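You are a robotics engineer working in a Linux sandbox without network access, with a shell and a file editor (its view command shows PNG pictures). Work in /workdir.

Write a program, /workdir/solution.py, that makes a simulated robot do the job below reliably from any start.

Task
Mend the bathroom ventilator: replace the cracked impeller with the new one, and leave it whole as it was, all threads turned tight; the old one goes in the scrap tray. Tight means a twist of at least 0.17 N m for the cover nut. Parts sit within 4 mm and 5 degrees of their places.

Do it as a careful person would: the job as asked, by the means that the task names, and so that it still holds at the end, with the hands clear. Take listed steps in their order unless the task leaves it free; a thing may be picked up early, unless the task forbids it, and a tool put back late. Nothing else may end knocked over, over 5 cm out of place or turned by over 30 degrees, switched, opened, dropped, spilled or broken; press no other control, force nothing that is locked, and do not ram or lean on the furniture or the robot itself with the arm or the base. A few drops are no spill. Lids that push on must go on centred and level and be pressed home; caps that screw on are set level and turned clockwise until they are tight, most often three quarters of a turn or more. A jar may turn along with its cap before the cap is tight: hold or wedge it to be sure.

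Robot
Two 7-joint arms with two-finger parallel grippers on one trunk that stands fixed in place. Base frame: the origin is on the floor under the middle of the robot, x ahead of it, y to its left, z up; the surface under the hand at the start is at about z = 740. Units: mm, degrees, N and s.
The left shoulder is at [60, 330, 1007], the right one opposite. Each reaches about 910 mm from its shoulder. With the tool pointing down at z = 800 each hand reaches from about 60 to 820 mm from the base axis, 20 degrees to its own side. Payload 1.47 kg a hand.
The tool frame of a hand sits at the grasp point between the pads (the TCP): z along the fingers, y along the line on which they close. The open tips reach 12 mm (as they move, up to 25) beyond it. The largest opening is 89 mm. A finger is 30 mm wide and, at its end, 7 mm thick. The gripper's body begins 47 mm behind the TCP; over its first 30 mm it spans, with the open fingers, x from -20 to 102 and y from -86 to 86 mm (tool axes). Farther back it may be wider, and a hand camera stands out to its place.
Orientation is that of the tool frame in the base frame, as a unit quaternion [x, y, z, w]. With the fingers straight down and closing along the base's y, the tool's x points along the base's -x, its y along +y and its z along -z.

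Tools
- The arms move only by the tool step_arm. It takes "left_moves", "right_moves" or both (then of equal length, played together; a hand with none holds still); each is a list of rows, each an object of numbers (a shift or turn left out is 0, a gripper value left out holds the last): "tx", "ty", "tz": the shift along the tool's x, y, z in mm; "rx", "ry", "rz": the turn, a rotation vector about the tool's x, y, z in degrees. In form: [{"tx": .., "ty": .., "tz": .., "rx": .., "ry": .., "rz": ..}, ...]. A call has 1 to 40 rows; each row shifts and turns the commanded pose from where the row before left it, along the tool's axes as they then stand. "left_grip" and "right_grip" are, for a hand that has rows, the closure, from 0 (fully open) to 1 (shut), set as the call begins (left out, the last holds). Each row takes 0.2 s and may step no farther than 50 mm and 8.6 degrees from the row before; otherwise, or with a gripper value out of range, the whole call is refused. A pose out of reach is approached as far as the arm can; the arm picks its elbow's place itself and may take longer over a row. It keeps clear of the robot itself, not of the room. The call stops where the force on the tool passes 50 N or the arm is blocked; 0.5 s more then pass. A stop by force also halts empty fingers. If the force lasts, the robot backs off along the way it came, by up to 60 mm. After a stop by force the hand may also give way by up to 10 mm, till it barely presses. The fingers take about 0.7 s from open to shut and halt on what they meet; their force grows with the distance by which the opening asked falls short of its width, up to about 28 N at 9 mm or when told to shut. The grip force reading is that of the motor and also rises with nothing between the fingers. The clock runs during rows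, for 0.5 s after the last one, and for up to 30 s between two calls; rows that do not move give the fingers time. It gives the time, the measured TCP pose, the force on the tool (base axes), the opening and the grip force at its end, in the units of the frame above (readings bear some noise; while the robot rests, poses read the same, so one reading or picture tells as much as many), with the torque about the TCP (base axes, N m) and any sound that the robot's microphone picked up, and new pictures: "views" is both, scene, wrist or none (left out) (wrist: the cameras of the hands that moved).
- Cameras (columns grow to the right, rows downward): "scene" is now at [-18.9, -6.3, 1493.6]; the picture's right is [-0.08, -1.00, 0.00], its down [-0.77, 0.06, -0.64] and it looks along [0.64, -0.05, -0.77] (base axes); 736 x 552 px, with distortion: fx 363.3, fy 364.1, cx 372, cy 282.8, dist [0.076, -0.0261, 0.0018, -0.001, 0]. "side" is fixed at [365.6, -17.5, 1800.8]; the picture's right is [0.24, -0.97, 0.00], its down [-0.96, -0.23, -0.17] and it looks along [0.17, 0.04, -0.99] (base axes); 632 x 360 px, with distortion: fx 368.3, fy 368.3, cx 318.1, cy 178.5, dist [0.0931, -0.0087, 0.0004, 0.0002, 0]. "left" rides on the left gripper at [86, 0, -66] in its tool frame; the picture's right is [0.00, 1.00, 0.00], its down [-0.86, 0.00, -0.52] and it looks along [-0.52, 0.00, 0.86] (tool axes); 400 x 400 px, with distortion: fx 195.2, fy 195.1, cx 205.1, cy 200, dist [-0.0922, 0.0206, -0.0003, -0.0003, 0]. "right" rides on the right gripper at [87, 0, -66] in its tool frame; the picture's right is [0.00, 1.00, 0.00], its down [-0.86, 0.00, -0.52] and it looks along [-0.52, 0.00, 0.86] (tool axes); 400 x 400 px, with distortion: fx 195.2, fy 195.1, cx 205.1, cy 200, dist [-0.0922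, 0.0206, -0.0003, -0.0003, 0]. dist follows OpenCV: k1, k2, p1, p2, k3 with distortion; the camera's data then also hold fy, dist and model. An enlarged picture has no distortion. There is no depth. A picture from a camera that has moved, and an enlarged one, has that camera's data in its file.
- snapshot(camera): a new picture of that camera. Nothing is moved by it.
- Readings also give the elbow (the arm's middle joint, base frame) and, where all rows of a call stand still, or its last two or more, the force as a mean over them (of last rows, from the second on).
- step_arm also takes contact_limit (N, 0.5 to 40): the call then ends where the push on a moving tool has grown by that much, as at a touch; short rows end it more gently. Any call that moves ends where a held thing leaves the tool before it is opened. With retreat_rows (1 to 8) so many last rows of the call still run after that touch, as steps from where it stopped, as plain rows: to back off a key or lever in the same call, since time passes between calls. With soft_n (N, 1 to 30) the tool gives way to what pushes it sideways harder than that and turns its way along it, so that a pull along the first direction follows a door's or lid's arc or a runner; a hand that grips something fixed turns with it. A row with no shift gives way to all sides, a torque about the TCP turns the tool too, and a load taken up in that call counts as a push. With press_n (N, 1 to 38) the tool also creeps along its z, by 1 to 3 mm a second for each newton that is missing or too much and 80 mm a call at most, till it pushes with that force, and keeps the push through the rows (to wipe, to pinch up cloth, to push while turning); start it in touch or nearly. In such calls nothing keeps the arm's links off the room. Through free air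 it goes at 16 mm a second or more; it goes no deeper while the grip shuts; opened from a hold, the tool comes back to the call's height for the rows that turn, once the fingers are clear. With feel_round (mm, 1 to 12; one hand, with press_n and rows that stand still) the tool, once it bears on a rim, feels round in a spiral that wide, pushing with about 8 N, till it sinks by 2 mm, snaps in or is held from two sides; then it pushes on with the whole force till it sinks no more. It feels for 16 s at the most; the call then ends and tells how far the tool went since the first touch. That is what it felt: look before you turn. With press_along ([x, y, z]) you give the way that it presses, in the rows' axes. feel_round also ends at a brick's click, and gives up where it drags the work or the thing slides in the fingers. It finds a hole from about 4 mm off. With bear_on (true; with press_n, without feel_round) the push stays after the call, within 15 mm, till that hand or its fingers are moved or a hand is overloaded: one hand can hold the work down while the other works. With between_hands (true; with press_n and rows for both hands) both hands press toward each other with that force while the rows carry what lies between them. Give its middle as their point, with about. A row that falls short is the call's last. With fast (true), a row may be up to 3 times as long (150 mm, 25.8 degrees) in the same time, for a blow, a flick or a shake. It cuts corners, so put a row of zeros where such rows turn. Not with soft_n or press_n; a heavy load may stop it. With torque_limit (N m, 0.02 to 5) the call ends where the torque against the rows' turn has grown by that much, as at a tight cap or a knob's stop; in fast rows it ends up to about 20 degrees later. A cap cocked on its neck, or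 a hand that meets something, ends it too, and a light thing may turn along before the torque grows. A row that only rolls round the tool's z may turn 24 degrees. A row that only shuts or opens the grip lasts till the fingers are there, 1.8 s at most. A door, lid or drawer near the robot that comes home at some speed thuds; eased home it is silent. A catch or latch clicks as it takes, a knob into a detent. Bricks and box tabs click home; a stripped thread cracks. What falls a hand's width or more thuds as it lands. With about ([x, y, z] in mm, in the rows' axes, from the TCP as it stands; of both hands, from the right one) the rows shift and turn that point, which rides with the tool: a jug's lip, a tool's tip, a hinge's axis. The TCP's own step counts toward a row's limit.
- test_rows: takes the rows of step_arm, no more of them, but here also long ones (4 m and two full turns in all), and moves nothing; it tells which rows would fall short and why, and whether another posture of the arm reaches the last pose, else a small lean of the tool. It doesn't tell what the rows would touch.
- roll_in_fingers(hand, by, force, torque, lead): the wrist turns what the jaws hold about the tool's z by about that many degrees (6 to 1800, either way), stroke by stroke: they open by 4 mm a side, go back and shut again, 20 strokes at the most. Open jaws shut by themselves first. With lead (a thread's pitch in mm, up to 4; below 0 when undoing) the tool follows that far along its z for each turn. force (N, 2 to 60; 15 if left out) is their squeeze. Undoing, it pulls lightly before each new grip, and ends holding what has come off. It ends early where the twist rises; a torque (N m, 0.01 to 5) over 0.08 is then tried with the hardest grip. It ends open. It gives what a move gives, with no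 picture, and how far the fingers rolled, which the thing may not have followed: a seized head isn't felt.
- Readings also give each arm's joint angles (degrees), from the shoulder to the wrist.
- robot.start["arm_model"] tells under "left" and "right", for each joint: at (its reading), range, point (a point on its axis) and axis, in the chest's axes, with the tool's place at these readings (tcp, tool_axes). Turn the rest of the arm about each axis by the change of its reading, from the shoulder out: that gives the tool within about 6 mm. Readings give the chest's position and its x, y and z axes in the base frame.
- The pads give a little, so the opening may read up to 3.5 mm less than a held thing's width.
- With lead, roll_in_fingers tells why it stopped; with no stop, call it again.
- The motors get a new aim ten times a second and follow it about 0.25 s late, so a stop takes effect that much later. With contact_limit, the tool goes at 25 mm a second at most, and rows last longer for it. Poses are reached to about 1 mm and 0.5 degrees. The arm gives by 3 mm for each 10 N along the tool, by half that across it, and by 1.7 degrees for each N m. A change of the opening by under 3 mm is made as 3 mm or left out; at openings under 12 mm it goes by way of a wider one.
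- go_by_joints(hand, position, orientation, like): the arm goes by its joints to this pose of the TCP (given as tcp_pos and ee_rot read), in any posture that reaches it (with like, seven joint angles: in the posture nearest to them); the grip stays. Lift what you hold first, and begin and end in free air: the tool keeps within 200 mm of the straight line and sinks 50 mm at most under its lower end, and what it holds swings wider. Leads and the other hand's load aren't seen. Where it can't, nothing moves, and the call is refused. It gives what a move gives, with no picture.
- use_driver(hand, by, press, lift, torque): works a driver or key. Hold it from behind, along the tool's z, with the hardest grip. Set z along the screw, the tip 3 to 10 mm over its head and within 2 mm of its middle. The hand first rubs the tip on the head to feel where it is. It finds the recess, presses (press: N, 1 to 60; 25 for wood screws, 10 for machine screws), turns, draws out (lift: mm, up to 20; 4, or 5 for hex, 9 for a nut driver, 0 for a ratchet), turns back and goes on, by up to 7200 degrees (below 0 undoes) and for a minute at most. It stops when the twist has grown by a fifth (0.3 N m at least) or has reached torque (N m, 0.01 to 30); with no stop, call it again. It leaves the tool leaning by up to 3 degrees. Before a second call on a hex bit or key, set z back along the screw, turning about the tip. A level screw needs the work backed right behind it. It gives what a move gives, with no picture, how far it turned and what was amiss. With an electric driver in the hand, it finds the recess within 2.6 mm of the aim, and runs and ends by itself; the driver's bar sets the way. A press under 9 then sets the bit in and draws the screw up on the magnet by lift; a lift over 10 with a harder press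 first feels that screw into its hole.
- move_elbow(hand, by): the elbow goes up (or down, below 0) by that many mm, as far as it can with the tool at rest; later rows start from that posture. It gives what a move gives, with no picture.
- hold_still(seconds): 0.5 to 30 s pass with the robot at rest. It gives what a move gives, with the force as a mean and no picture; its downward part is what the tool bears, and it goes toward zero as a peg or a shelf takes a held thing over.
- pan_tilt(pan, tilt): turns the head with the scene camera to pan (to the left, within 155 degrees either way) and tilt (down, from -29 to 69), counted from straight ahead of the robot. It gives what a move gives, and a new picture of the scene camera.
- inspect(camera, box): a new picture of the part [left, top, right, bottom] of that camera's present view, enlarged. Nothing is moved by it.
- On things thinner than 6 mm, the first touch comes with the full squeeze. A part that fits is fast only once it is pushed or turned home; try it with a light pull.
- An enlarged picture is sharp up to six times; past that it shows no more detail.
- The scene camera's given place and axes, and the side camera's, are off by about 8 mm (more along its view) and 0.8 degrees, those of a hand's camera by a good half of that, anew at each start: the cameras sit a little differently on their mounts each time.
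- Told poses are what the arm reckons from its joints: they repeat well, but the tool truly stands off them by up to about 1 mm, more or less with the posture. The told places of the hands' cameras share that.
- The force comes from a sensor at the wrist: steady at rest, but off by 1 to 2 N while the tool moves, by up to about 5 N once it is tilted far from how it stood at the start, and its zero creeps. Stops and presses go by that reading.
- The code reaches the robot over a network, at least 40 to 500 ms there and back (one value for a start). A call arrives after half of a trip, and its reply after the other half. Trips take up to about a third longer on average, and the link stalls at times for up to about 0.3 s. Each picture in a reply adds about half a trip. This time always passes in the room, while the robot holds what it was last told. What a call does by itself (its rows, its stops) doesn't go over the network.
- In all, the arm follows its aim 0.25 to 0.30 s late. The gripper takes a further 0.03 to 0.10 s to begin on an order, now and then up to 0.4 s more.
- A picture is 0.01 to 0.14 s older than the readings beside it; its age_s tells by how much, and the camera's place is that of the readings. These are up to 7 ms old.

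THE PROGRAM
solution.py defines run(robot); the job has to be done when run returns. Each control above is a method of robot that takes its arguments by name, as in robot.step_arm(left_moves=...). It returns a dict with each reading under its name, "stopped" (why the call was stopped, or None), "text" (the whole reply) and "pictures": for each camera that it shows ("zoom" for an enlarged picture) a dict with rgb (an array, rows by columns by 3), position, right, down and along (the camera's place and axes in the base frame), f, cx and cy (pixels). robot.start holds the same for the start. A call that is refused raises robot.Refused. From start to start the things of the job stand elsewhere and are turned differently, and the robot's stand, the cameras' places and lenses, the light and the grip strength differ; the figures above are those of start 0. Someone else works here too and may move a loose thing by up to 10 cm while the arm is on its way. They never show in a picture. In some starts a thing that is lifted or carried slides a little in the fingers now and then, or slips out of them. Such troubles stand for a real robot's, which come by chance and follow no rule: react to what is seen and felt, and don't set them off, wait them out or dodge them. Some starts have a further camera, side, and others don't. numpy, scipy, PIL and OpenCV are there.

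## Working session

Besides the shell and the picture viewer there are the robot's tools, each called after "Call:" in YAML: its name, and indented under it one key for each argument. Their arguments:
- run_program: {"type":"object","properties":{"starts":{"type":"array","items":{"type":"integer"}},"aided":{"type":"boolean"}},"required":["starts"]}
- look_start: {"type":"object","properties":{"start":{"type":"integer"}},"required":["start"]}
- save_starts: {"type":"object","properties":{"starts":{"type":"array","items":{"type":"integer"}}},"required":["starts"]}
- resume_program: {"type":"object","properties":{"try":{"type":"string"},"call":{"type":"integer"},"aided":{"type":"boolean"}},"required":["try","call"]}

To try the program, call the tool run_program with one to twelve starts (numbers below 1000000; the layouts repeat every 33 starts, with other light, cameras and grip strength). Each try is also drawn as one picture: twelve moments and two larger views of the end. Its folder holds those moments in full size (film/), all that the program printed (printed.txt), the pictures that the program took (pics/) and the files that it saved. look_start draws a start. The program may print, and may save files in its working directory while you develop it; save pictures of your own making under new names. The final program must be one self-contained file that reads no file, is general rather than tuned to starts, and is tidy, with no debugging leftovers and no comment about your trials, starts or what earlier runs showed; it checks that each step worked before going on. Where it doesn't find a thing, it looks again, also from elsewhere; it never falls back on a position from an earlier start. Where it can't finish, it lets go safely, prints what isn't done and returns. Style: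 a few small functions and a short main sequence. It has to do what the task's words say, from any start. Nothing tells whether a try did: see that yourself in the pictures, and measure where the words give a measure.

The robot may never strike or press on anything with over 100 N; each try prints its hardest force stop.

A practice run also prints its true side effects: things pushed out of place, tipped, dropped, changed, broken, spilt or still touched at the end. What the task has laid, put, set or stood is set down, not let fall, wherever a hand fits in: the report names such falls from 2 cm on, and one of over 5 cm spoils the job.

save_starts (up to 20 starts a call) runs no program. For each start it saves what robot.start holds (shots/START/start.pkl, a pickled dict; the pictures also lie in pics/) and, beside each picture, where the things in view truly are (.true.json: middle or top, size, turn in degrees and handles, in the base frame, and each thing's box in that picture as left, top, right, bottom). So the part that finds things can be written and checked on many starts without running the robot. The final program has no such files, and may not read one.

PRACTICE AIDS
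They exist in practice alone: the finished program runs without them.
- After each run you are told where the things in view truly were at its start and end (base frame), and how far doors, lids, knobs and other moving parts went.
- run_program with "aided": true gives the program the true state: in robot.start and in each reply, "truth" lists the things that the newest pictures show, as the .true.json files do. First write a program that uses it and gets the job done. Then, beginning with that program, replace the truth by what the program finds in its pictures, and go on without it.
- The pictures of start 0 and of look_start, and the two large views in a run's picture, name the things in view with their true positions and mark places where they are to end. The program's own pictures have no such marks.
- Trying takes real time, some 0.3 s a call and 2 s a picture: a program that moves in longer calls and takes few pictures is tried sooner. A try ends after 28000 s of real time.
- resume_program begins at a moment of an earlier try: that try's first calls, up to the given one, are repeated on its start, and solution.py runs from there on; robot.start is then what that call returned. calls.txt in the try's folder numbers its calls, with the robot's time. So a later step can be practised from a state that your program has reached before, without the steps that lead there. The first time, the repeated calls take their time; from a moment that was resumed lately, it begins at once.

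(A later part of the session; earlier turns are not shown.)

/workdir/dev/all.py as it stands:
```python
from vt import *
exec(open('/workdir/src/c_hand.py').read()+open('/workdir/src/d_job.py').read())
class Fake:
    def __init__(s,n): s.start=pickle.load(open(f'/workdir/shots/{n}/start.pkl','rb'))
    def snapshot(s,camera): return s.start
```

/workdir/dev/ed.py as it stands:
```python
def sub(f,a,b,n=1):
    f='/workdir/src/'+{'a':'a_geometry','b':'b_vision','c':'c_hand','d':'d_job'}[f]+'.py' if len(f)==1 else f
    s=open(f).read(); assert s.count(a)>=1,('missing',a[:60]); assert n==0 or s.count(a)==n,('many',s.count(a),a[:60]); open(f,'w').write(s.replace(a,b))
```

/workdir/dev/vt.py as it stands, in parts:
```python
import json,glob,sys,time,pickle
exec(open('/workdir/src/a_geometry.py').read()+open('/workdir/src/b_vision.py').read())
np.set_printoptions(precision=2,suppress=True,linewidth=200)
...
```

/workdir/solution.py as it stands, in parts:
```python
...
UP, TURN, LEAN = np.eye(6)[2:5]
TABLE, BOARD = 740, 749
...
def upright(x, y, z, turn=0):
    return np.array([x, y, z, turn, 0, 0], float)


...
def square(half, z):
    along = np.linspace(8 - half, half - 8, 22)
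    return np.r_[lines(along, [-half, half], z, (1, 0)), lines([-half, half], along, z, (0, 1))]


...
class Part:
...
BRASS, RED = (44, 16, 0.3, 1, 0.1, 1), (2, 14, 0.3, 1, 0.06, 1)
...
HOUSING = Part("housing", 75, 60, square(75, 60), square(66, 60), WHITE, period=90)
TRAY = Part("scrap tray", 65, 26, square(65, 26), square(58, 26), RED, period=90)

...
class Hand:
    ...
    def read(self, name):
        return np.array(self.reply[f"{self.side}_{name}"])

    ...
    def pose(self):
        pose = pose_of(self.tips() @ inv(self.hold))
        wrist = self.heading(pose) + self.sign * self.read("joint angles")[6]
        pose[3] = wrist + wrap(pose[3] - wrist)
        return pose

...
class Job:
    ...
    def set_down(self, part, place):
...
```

```bash
cd /workdir && cat src/d_job.py
```

```text
# ---------------------------------------------------------------- the job

FOUND = 0.5              # the least match of a part that counts as seen
THREAD = 6               # mm of thread, at 1 mm a turn
TIGHT = 0.33             # N m; the reading is unsteady, so this lies well over the 0.17 asked for
LOOKOUTS = [(560, 120), (440, 240), (520, -30), (560, 380)]


class Job:
    def __init__(self, robot):
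        self.hand, self.helper = Hand(robot, "left"), Hand(robot, "right")
        self.nuts = [replace(NUT, name="near cover nut", seat=(-59, 59, 98, 0)),
                     replace(NUT, name="far cover nut", seat=(59, -59, 98, 0))]
        self.cover, self.filter, self.ring, self.cap, self.old, self.new, self.housing, self.tray = (
            replace(part) for part in (COVER, FILTER, RING, CAP, OLD, NEW, HOUSING, TRAY))
        self.fitted = {*self.nuts, self.cover, self.filter, self.ring, self.cap, self.old}

    def seat_of(self, part):
        return pose_of(frame(*self.housing.pose) @ frame(*part.seat))

    def is_seated(self, part):
        offset = part.pose - self.seat_of(part)
        return norm(offset[:2]) < 4 and -3 < offset[2] < part.proud + 1 and norm(offset[4:]) < 5

    # ------------------------------------------------------------ finding

    def guesses(self, part):
        """Where the part may be: where it last was, then wherever it shows from some lookout."""
        last, lookouts = part.pose, [(*place, 1060) for place in LOOKOUTS]
        turn = (*part.seat, 0)[3] if last is None else last[3]
        levels = [BOARD + part.seat[2]] if part in self.fitted else [BOARD, TABLE]
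        if last is not None:
            yield last
            lookouts.insert(0, (*np.clip(last[:2], (380, -30), (620, 420)), 980))
        twins = [hull(nut, nut.pose) for nut in self.nuts if part in self.nuts and nut is not part]
        for place in lookouts:
            self.hand.travel(upright(*place, self.hand.heading(place) - 150))
            for span in (400, 150):
                view, (x, y) = self.hand.look(twins), self.hand.aim[:2]
                seen = [detect(view, part, upright(x, y, z, turn), span, part.period / 2) for z in levels]
                pose, score = max(seen, key=lambda result: result[1])
                if score < 0.7 * FOUND:
                    break
                yield upright(*pose[:2], min(levels, key=lambda z: abs(z - pose[2])), pose[3])
        raise Trouble(f"the {part.name} is not to be seen")

    def sight(self, part, turn, back=55):
        """Measures a large part's pose from beside it, whatever the hand holds."""
        for guess in self.guesses(part):
            self.hand.travel(pose_of(frame(*guess[:2], CLEAR + 15, turn) @ frame(-back)))
            pose, score = detect(self.hand.look(), part, guess, 25)
            if score > FOUND:
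                part.pose = pose
                return

    def sight_ventilator(self, turn):
        if self.cover in self.fitted:
            self.sight(self.cover, turn)
            self.follow_cover()
        else:
            self.sight(self.housing, turn, 160 if self.hand.part is self.cover else 55)

    def follow_cover(self):
        self.housing.pose = pose_of(frame(*self.cover.pose) @ inv(frame(*self.cover.seat)))

    def survey(self):
        """Finds the ventilator, and learns from views round it how the camera is mounted."""
        hand, views = self.hand, []
        self.helper.travel(RIGHT_HOME, width=0)
        hand.square_up()
        self.sight(self.cover, -135)
        for turn, side, back, z in ((-135, 0, 0, 30), (-60, 50, 50, 15), (30, -50, 50, 50), (110, 0, 0, 15)):
            hand.travel(pose_of(frame(*self.cover.pose[:2], CLEAR + z, turn) @ frame(-back, side)))
            view = hand.look()
            pose, score = detect(view, self.cover, self.cover.pose, 25)
            if score > FOUND:
                views.append((view, refine(view, self.cover, pose)))
        if len(views) < 3:
            raise Trouble("the cover does not show from all sides")
        hand.mount, self.cover.pose = calibrate(views, self.cover)
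        self.follow_cover()
        for part in self.fitted:
            part.pose = self.seat_of(part)

    def facing(self, part, pose):
        """A pose of the part that looks the same but is turned to suit the arm."""
        heading, turn = self.hand.heading(pose), pose[3]
        if part not in self.fitted and self.hand.overreach(pose) > 0:
            turn = heading
        elif part not in self.fitted and 20 < abs(pose - self.housing.pose)[:2].max() < 180:
            turn = bearing(self.housing.pose, pose)
        change = heading + np.clip(wrap(turn - heading), -155, 155) - pose[3]
        if part.period:
            change -= wrap(change, part.period)
        return pose_of(frame(*pose) @ frame(turn=change))

    def locate(self, part, goal=None):
        """Measures the part's pose from close above, with the hand ready to bring it to the goal."""
        hand = self.hand
        for guess in self.guesses(part):
            beyond = max(hand.overreach(pose) for pose in (guess, goal) if pose is not None)
            lean = np.arcsin(np.clip((beyond + 10) / WRIST, 0.375, 0.55)) if beyond > 0 else 0
            hand.set_hold(frame(*part.grip) @ frame(z=12 * np.tan(lean), lean=np.degrees(lean)))
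            guess = self.facing(part, guess)
            hand.travel(guess + 50 * UP, width=part.width + 16)
            if self.measure(part, guess):
                return

    def measure(self, part, guess):
        pose, score = detect(self.hand.look_closely(part, guess), part, guess, 18)
        if score > FOUND:
            part.pose = pose
        return score > FOUND

    def free_place(self, part):
        """A place near the ventilator where the picture shows bare, flat ground all round."""
        x, y = self.housing.pose[:2]
        lookout = x - 210, y + 150
        self.hand.travel(upright(*lookout, 1090, self.hand.heading(lookout) - 155))
        view = self.hand.look()
        xs, ys = np.arange(-400, 140, 2), np.arange(-130, 440, 2)
        offsets = grid(xs, ys)
        pixels = view.project(grid(x + xs, y + ys, [BOARD]))
        slopes = sample(view.slopes, pixels)
        bare = (slopes[:, 0] + slopes[:, 2] < 0.03 ** 2) & (sample(view.clear, pixels) > 0)
        bare = np.pad(np.uint8(bare).reshape(len(ys), len(xs)), 1)
        room = 2 * cv2.distanceTransform(bare, cv2.DIST_C, 3)[1:-1, 1:-1].ravel()
        spare = room - max(part.radius + 14, 38 - part.grip[1])
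        places = offsets + (x, y)
        usable = (spare > 0) & (abs(offsets).max(1) > 190) & (places[:, 0] > 330)
        usable &= norm(places - self.hand.shoulder, axis=1) < REACH - 30
        if not usable.any():
            raise Trouble(f"there is no room for the {part.name}")
        best = np.where(usable, norm(offsets, axis=1) + 2 * spare, np.inf).argmin()
        return upright(*places[best], BOARD, part.seat[3])

    # ------------------------------------------------------------ handling

    def straddle(self, part):
        """Brings the open fingers down round the part."""
        self.hand.travel(part.pose + (part.height - part.grip[2] + 6) * UP)
        if self.hand.lower(np.r_[part.pose[:3], self.hand.aim[3:]]) and self.hand.aim[2] > part.pose[2] + 3:
            self.hand.move(self.hand.aim + 30 * UP)
            raise Trouble(f"the fingers met something at the {part.name}")

    def grasp(self, part):
        self.straddle(part)
        self.hand.move(self.hand.aim, width=0)
        if not self.hand.grips(part):
            self.hand.release(40)
            raise Trouble(f"the fingers missed the {part.name}")

    def lift(self, part):
        """Lifts the gripped part without force, up to carrying height."""
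        hand = self.hand
        hand.part = part
        if hand.move(hand.aim + 25 * UP, step=5, contact_limit=7, loaded=True):
            hand.lower(hand.aim - 25 * UP, 8)
            hand.release(40)
            raise Trouble(f"the {part.name} is stuck")
        self.fitted.discard(part)
        hand.move(hand.aim + max(CLEAR - hand.aim[2], 0) * UP)

    def check_hold(self, part):
        """Looks at how the part sits in the fingers, and keeps the part at the hand's aim."""
        hand, aim = self.hand, self.hand.aim
        if self.measure(part, hand.pose()):
            hand.set_hold(inv(frame(*part.pose)) @ hand.tips())
        hand.move(aim)

    def set_down(self, part, place):
        hand = self.hand
        hand.travel(place + 35 * UP)
        self.check_hold(part)
        if not hand.lower(hand.aim - 55 * UP, 3) or hand.aim[2] > place[2] + 6:
            hand.move(hand.aim + 60 * UP)
            raise Trouble(f"the {part.name} found no flat ground")
        part.pose = hand.pose()
        hand.release(50)

    # ------------------------------------------------------------ nuts

    def strokes(self, nut, way):
        """Yields the first and last pose of stroke after stroke; way is 1 to undo, -1 to do up."""
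        hand = self.hand
        self.sight_ventilator(0)
        nut.pose = np.r_[self.seat_of(nut)[:2], nut.pose[2], 0, 0, 0]
        self.locate(nut)
        nut.seat = (*apply(inv(frame(*self.housing.pose)), nut.pose[:3])[:2], *nut.seat[2:])
        self.straddle(nut)
        beyond, swing = hand.overreach(nut.pose), WRIST * -hand.hold[0, 2]
        sweep = 2 * np.degrees(np.arccos(np.clip(beyond / swing, 0.35, 0.9))) if swing else 310
        z = nut.pose[2]
        for count in range(int(360 * (THREAD + 4) / sweep)):
            turn = hand.heading(nut.pose) - way * sweep / 2
            first = upright(*self.seat_of(nut)[:2], z, turn)
            hand.move(np.r_[first[:3], hand.aim[3], 0, 0], first, width=nut.width + 12, loaded=True)
            if count % round(330 / sweep) == 0:
                pose, score = detect(hand.look(), self.cover, self.cover.pose, 8)
                if score > FOUND:
                    self.cover.pose = pose
                    self.follow_cover()
                first = upright(*self.seat_of(nut)[:2], z, turn)
                hand.move(first)
            z = np.clip(z + way * sweep / 360, BOARD + nut.seat[2], BOARD + nut.seat[2] + THREAD)
            nut.pose = upright(*first[:2], z)
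            yield first, nut.pose + (turn + way * sweep) * TURN
            if not hand.grips(nut):
                break
        hand.release(40)
        raise Trouble(f"the {nut.name} does not follow its thread")

    def unscrew(self, nut):
        hand = self.hand
        for first, last in self.strokes(nut, 1):
            hand.move(first, last, width=0)
            if last[2] >= BOARD + nut.seat[2] + THREAD and hand.grips(nut):
                if not hand.move(last + 6 * UP, step=1.2, contact_limit=2.5, loaded=True):
                    return

    def tighten(self, nut):
        hand, snug = self.hand, False
        for first, last in self.strokes(nut, -1):
            if not snug:
                snug = hand.move(first, last, width=0, torque_limit=0.15)
                continue
            hand.move(first, width=0)
            if hand.move(first - 50 * TURN, turn_step=3.5, torque_limit=TIGHT, loaded=True):
                break
        hand.release(50)
        if not self.measure(nut, self.seat_of(nut)) or nut.pose[2] > self.seat_of(nut)[2] + 3:
            raise Trouble(f"the {nut.name} is not down on the cover")

    # ------------------------------------------------------------ cap

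    def pull_off(self, cap):
        """Pulls the gripped cap off its shaft while the other hand holds the housing down."""
        helper = self.helper
        corner = pose_of(frame(*self.housing.pose) @ frame(-44, -44, 60, 135, 0, -38))
        aside = corner + upright(-70, -70, 80)
        try:
            helper.travel(aside)
            helper.move(corner + 15 * UP)
            if not helper.lower(corner - 6 * UP):
                raise Trouble("the right hand did not reach the housing")
            down = (helper.tips() @ TCP)[:3, :3].T @ (-0.19, -0.19, -0.96)
            helper.move(*[helper.aim] * 4, press_n=30, press_along=down.tolist(), bear_on=True)
            self.hand.move(self.hand.aim + 35 * UP, step=2.5, loaded=True)
        finally:
            helper.move(helper.aim + 50 * UP, step=12, loaded=True)
            helper.move(aside, RIGHT_HOME)

    def press_home(self, cap):
        hand = self.hand
        self.locate(cap)
        hand.set_hold(frame(z=cap.height))
        hand.travel(cap.pose + 12 * UP, width=0)
        touched = hand.lower(hand.aim - 18 * UP)
        for force in (20, 28, 38):
            if touched and "snap" not in hand.heard:
                hand.move(*[hand.aim] * 3, press_n=force, loaded=True)
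        hand.move(hand.aim + 45 * UP, step=12, loaded=True)
        if "snap" not in hand.heard:
            raise Trouble("the cap did not snap home")

    # ------------------------------------------------------------ steps

    def pick_up(self, part, goal):
        if self.hand.part is part:
            return
        if part in self.fitted and part in self.nuts:
            self.unscrew(part)
        else:
            if part in self.fitted:
                self.sight_ventilator(part.seat[3])
                part.pose = self.seat_of(part)
            self.locate(part, goal)
            self.grasp(part)
            if part in self.fitted and part is self.cap:
                self.pull_off(part)
        self.lift(part)

    def get_ready(self):
        if not self.hand.part:
            self.hand.set_hold(np.eye(4))
            if abs(self.hand.read("joint angles")[2]) > 55:
                self.hand.square_up()

    def take_off(self, part):
        self.get_ready()
        place = self.free_place(part)
        self.pick_up(part, place)
        self.set_down(part, place)
        part.pose = upright(*part.pose[:2], BOARD if part.pose[2] > BOARD - 4.5 else TABLE, part.pose[3])

    def scrap(self, part):
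        self.get_ready()
        if self.tray.pose is None:
            self.tray.pose = next(self.guesses(self.tray))
        self.pick_up(part, self.tray.pose)
        turn = self.hand.heading(self.tray.pose)
        self.sight(self.tray, turn, 90)
        self.set_down(part, upright(*self.tray.pose[:3], turn) + 4 * UP)
        self.sight(self.tray, turn)
        if not self.measure(part, part.pose) or norm((part.pose - self.tray.pose)[:3]) > 25:
            raise Trouble(f"the {part.name} is not in the tray")

    def put_on(self, part):
        hand = self.hand
        self.get_ready()
        self.pick_up(part, self.seat_of(part))
        self.sight_ventilator(self.seat_of(part)[3])
        seat = self.seat_of(part)
        hand.travel(seat + 45 * UP)
        self.check_hold(part)
        hand.heard = ""
        if not hand.lower(seat - 5 * UP, 6) or hand.aim[2] > seat[2] + part.proud:
            hand.move(seat + 45 * UP, step=10)
            raise Trouble(f"the {part.name} did not go into its seat")
        part.pose = seat + (THREAD if part in self.nuts else 0) * UP
        hand.release(50)
        if not (self.measure(part, part.pose) and self.is_seated(part)):
            raise Trouble(f"the {part.name} does not sit right")
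        self.fitted.add(part)

    def stand_clear(self):
        """Sets down what the hand still holds, and takes it away from the work."""
        hand = self.hand
        if hand.part:
            self.take_off(hand.part)
        hand.release(40)
        hand.set_hold(np.eye(4))
        hand.travel(HOME)


def attempt(step, *parts, tries=4):
    """Runs a step until it works; tells if it did."""
    for _ in range(tries):
        try:
            step(*parts)
            return True
        except Trouble as trouble:
            print(f"{step.__name__}: {trouble}")
    return False


def run(robot):
    job = Job(robot)
    stack = [job.cover, job.filter, job.ring]
    steps = [(job.survey,)]
    steps += [(job.take_off, part) for part in [*job.nuts, *stack, job.cap]]
    steps += [(job.scrap, job.old), (job.put_on, job.new), (job.put_on, job.cap), (job.press_home, job.cap)]
    steps += [(job.put_on, part) for part in reversed(stack)]
    steps += [(step, nut) for nut in job.nuts for step in (job.put_on, job.tighten)]
    while steps and attempt(*steps[0]):
        steps.pop(0)
    attempt(job.stand_clear)
    for step, *parts in steps:
        print("not done:", step.__name__.replace("_", " "), *(part.name for part in parts))
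```

```bash
cd /workdir && cat dev/debug.py dev/b.sh dev/l.sh dev/ed.py dev/ov.py
```

```text
# ---- development logging
import time as _t, pickle as _p, traceback as _tb
_L=open('log.txt','w',buffering=1);_S={'n':0,'truth':[],'t0':_t.time(),'pic':0}
_f=lambda v,n=1:' '.join('%.*f'%(n,x) for x in np.ravel(v))
def _log(*a): print(*a,file=_L)
class _R:
    def __init__(s,r): s._r=r; s.start=r.start; s.Refused=r.Refused
    def __getattr__(s,k):
        def call(**a):
            _S['n']+=1; r=getattr(s._r,k)(**a)
            if r.get('pictures'): _S['truth']=r.get('truth',[]); _S['pic']=_S['n']; _S['k']=_S.get('k',-1)+1
            return r
        return call
_move=Hand.move
def _m(s,*g,**k):
    try: return _move(s,*g,**k)
    finally:
        r=s.reply; extra=[l[:150] for l in r['text'].split('\n') if l and not l.startswith(('left_','right_','left joints','right joints','stopped','chest','head','clock','stops so'))]
        who=[x.name for x in _tb.extract_stack()[-4:-1] if x.name not in('w','attempt')]
        _log('M',_S['n'],'%.0f'%r['clock'],s.side[0],'/'.join(who[-2:]),'@',_f(s.pose(),1),'|e',_f((s.pose()-g[-1])[:4]),'|F',_f(s.read('contact_force')),'|T',_f(s.read('wrist_torque')[2],2),'|w',s.read('gripper_width'),'|q',_f(s.read('joint angles')[:3],0),(r['stopped'] or '')[8:75],extra or '')
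Hand.move=_m
_detect=detect
_N={'cover':'louvred cover','housing':'ventilator housing','near cover nut':'cover nut','far cover nut':'cover nut'}
def detect(view,part,guess,*a,**k):
    t=_t.time();pose,score=_detect(view,part,guess,*a,**k);t=_t.time()-t
    T=[x for x in _S['truth'] if x['name']==_N.get(part.name,part.name)];tr=''
    if T:
        x=min(T,key=lambda x:norm(np.array(x['centre'])-pose[:3]));mid=apply(frame(*pose),np.array([0,0,part.height/2]))
        tr='|true '+_f(x['centre'],0)+' tilt %s yaw %s err '%(x['tilt'],x['yaw'])+_f(mid-x['centre'])
    _log('D',_S['pic'],part.name,'%.2f'%score,_f(pose),'|d',_f(pose-guess),'|free',_f(refine(view,part,pose)-pose) if score else '',tr,'%.1fs'%t)
    _p.dump((view.place,cv2.imencode('.png',view.clear)[1],part.name,guess,a,k,pose,_S['truth'],_S['k']),open('d%03d.pkl'%_S['pic'],'wb'))
    return pose,score
_cal=calibrate
def calibrate(*a):
    r=_cal(*a);_log('C',_f(r[0],2),_f(r[1],2));return r
_attempt=attempt
def attempt(step,*parts,**k):
    job=step.__self__
    _log('S',_S['n'],step.__name__,[p.name for p in parts],'real %.0f'%(_t.time()-_S['t0']))
    every=[*job.nuts,job.cover,job.filter,job.ring,job.cap,job.old,job.new,job.housing,job.tray]
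    key=step.__name__+''.join(p.name for p in parts)
    if _S.get('resume'):
        st=_S['resume']
        if st['key']!=key: return True
        _S['resume']=None;job.hand.mount=st['mount'];job.fitted=set()
        for p in every:
            p.pose,p.seat,f=st['parts'][p.name]
            if f: job.fitted.add(p)
    if _S.get('until')==key: _S['over']=True
    if _S.get('over'): return True
    _p.dump(dict(key=key,mount=job.hand.mount,parts={p.name:(p.pose,p.seat,p in job.fitted) for p in every}),open('state%03d.pkl'%_S['n'],'wb'))
    def w(*a):
        try: step(*a)
        except Trouble as e: _log('X',_S['n'],e); raise
    w.__name__=step.__name__
    return _attempt(w,*parts,**k)
_run=run
RESUME=None;UNTIL=None
def run(robot):
    if RESUME: _S['resume']=_p.load(open(RESUME,'rb'));_S['n']=int(RESUME[-7:-4])
    _S['until']=UNTIL
    _run(_R(robot));_log('END real %.0f'%(_t.time()-_S['t0']))
#!/bin/bash
# build solution.py with logging; args: [state file to resume] [step key to stop at]
cd /workdir; cat src/*.py dev/debug.py > solution.py
[ -n "$1" ] && echo "RESUME='/workdir/$1'" >> solution.py
[ -n "$2" ] && echo "UNTIL='$2'" >> solution.py
python3 -m py_compile solution.py
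#!/bin/bash
# l.sh run from to [kinds] [cols]
cd /workdir; awk -v a=$2 -v b=$3 -v k="^[${4:-MDSX}]" '$1~k && $2>=a && $2<=b' runs/$1_*/log.txt | sed -E 's/(^| )-?0\.0( |$)/ 0 /g; s/(^| )-?0\.0( |$)/ 0 /g; s/ tilt 0 yaw/ yaw/; s/ [0-9.]*s$//; s/in row ([0-9]+) \((left|right) hand\): the/r\1/; s/on the tool changed by as much as//' | cut -c1-${5:-190}
def sub(f,a,b,n=1):
    f='/workdir/src/'+{'a':'a_geometry','b':'b_vision','c':'c_hand','d':'d_job'}[f]+'.py' if len(f)==1 else f
    s=open(f).read(); assert s.count(a)>=1,('missing',a[:60]); assert n==0 or s.count(a)==n,('many',s.count(a),a[:60]); open(f,'w').write(s.replace(a,b))
# ov.py run call call ... : overlays of logged detections
from all import *
PARTS={p.name:p for p in (NUT,COVER,FILTER,RING,CAP,NEW,OLD,HOUSING,TRAY)}
def case(run,n):
    d=glob.glob(f'/workdir/runs/{int(run):03d}_*')[0]
    place,clear,name,guess,a,k,pose,truth,idx=pickle.load(open(f'{d}/d{int(n):03d}.pkl','rb'))
    v=View(pic(sorted([f for f in glob.glob(f'{d}/pics/*.png') if '/000_' not in f],key=lambda f:int(f.split('/')[-1].split('_')[0]))[idx]),np.zeros(6));v.place=place;v.clear=cv2.imdecode(clear,0)
    return v,PARTS[name.replace('near ','').replace('far ','')],guess,a,k,pose,truth
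if __name__=='__main__':
    ims=[]
    for n in sys.argv[2:]:
        v,part,guess,a,k,pose,truth=case(sys.argv[1],n);ims.append(draw(v,part,pose,n))
    sheet(ims,min(len(ims),4),400)
```

```bash
cd /workdir/dev && cat > e1.py <<'E'
from ed import *
sub('b','''TRAY = Part("scrap tray", 65, 26, square(65, 26), square(58, 26), RED, period=90)''','''TRAY = Part("scrap tray", 65, 26, square(64.3, 26), square(58, 26), RED, period=90)''') if 'scrap tray' in open('/workdir/src/b_vision.py').read() else sub('a','''square(65, 26), square(58, 26)''','''square(64.3, 26), square(58, 26)''')
sub('d','''self.set_down(part, upright(*self.tray.pose[:3], turn) + 4 * UP)''','''self.set_down(part, upright(*self.tray.pose[:2], BOARD + 4, turn))''')
E
python3 e1.py && ./b.sh && grep -n "scrap tray" ../solution.py; ls ../runs | tail -3
```

```text
122:TRAY = Part("scrap tray", 65, 26, square(64.3, 26), square(58, 26), RED, period=90)
014_start0
015_start14
016_start14
```

Call:
run_program:
  starts: [14]
  aided: true

```text
start 14: the program ran to its end; ended at 808 s after 454 calls; force stops 0; side effects: none; picture: runs/017_start14/film.png
truly, at the start (base frame, mm): new impeller middle [477.0, 88.0, 762.0], turned 172.0 degrees; inlet ring middle [645.0, 140.0, 814.0], turned -90.0 degrees; dust filter middle [645.0, 140.0, 829.0], turned -90.0 degrees; louvred cover middle [645.0, 140.0, 836.0], turned -90.0 degrees; cover nut middle [586.0, 199.0, 855.0], turned -90.0 degrees; cover nut middle [704.0, 81.0, 855.0], turned -90.0 degrees; scrap top [538.0, -115.0, 753.0], turned 95.0 degrees; letter box lock of flat 5 middle [412.0, -460.0, 1115.0], turned to 0.0 degrees (shut 0.0, open 90.0); letter box door of flat 6 middle [242.0, -446.0, 1132.0],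 turned to 0.0 degrees (shut 0.0, open 88.0); letter flap of flat 6 middle [242.0, -446.0, 1165.0], turned to -0.0 degrees (shut 0.0, open 80.0); letter flap of flat 8 middle [242.0, -446.0, 1040.0], turned to -0.0 degrees (shut 0.0, open 80.0); letter box door of flat 5 middle [512.0, -446.0, 1132.0], turned to 0.0 degrees (shut 0.0, open 88.0); letter box lock of flat 7 middle [412.0, -460.0, 990.0], turned to 0.0 degrees (shut 0.0, open 90.0); letter flap of flat 5 middle [512.0, -446.0, 1165.0], turned to -0.0 degrees (shut 0.0, open 80.0); letter box door of flat 8 middle [242.0, -446.0, 1007.0], turned to 0.0 degrees (shut 0.0, open 88.0); letter flap of flat 7 middle [512.0, -446.0, 1040.0], turned to -0.0 degrees (shut 0.0, open 80.0)
truly, at the end (base frame, mm): new impeller middle [629.0, 132.0, 784.0], turned 23.0 degrees; inlet ring middle [630.0, 131.0, 815.0], turned -87.0 degrees; dust filter middle [631.0, 133.0, 830.0], turned -87.0 degrees; louvred cover middle [631.0, 131.0, 836.0], turned -87.0 degrees; cover nut middle [568.0, 189.0, 855.0], turned 24.0 degrees; cover nut middle [624.0, 324.0, 757.0], turned 73.0 degrees; cracked impeller middle [541.0, -114.0, 766.0], turned -179.0 degrees; scrap top [538.0, -115.0, 753.0], turned 95.0 degrees; letter box door of flat 8 middle [242.0, -446.0, 1007.0], turned to 0.0 degrees (shut 0.0, open 88.0); letter flap of flat 8 middle [242.0, -446.0, 1040.0], turned to -0.0 degrees (shut 0.0, open 80.0); letter box lock of flat 7 middle [412.0, -460.0, 990.0], turned to 0.0 degrees (shut 0.0, open 90.0); letter box door of flat 6 middle [242.0, -446.0, 1132.0], turned to 0.0 degrees (shut 0.0, open 88.0); letter box lock of flat 5 middle [412.0, -460.0, 1115.0], turned to 0.0 degrees (shut 0.0, open 90.0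); letter flap of flat 6 middle [242.0, -446.0, 1165.0], turned to -0.0 degrees (shut 0.0, open 80.0); letter box door of flat 7 middle [512.0, -446.0, 1007.0], turned to 0.0 degrees (shut 0.0, open 88.0); letter flap of flat 7 middle [512.0, -446.0, 1040.0], turned to -0.0 degrees (shut 0.0, open 80.0)
truly, parts that move: letter box lock of flat 5 turns from 0 (shut) to 90 (open) degrees: 0 at the start, 0 to 0 on the way, 0 at the end; letter box door of flat 6 turns from 0 (shut) to 88 (open) degrees: 0 at the start, 0 to 0 on the way, 0 at the end; letter flap of flat 6 turns from 0 (shut) to 80 (open) degrees: -0 at the start, -0 to -0 on the way, -0 at the end; letter flap of flat 8 turns from 0 (shut) to 80 (open) degrees: -0 at the start, -0 to -0 on the way, -0 at the end; letter box door of flat 5 turns from 0 (shut) to 88 (open) degrees: 0 at the start, 0 to 0 on the way, 0 at the end; letter box lock of flat 7 turns from 0 (shut) to 90 (open) degrees: 0 at the start, 0 to 0 on the way, 0 at the end; letter flap of flat 5 turns from 0 (shut) to 80 (open) degrees: -0 at the start, -0 to -0 on the way, -0 at the end; letter box door of flat 8 turns from 0 (shut) to 88 (open) degrees: 0 at the start, 0 to 0 on the way, 0 at the end
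put_on: the fingers missed the dust filter
put_on: the cover did not go into its seat
tighten: the near cover nut does not follow its thread
put_on: the far cover nut did not go into its seat
put_on: the far cover nut did not go into its seat
put_on: the far cover nut did not go into its seat
put_on: the far cover nut did not go into its seat
not done: put on far cover nut
not done: tighten far cover nut
```

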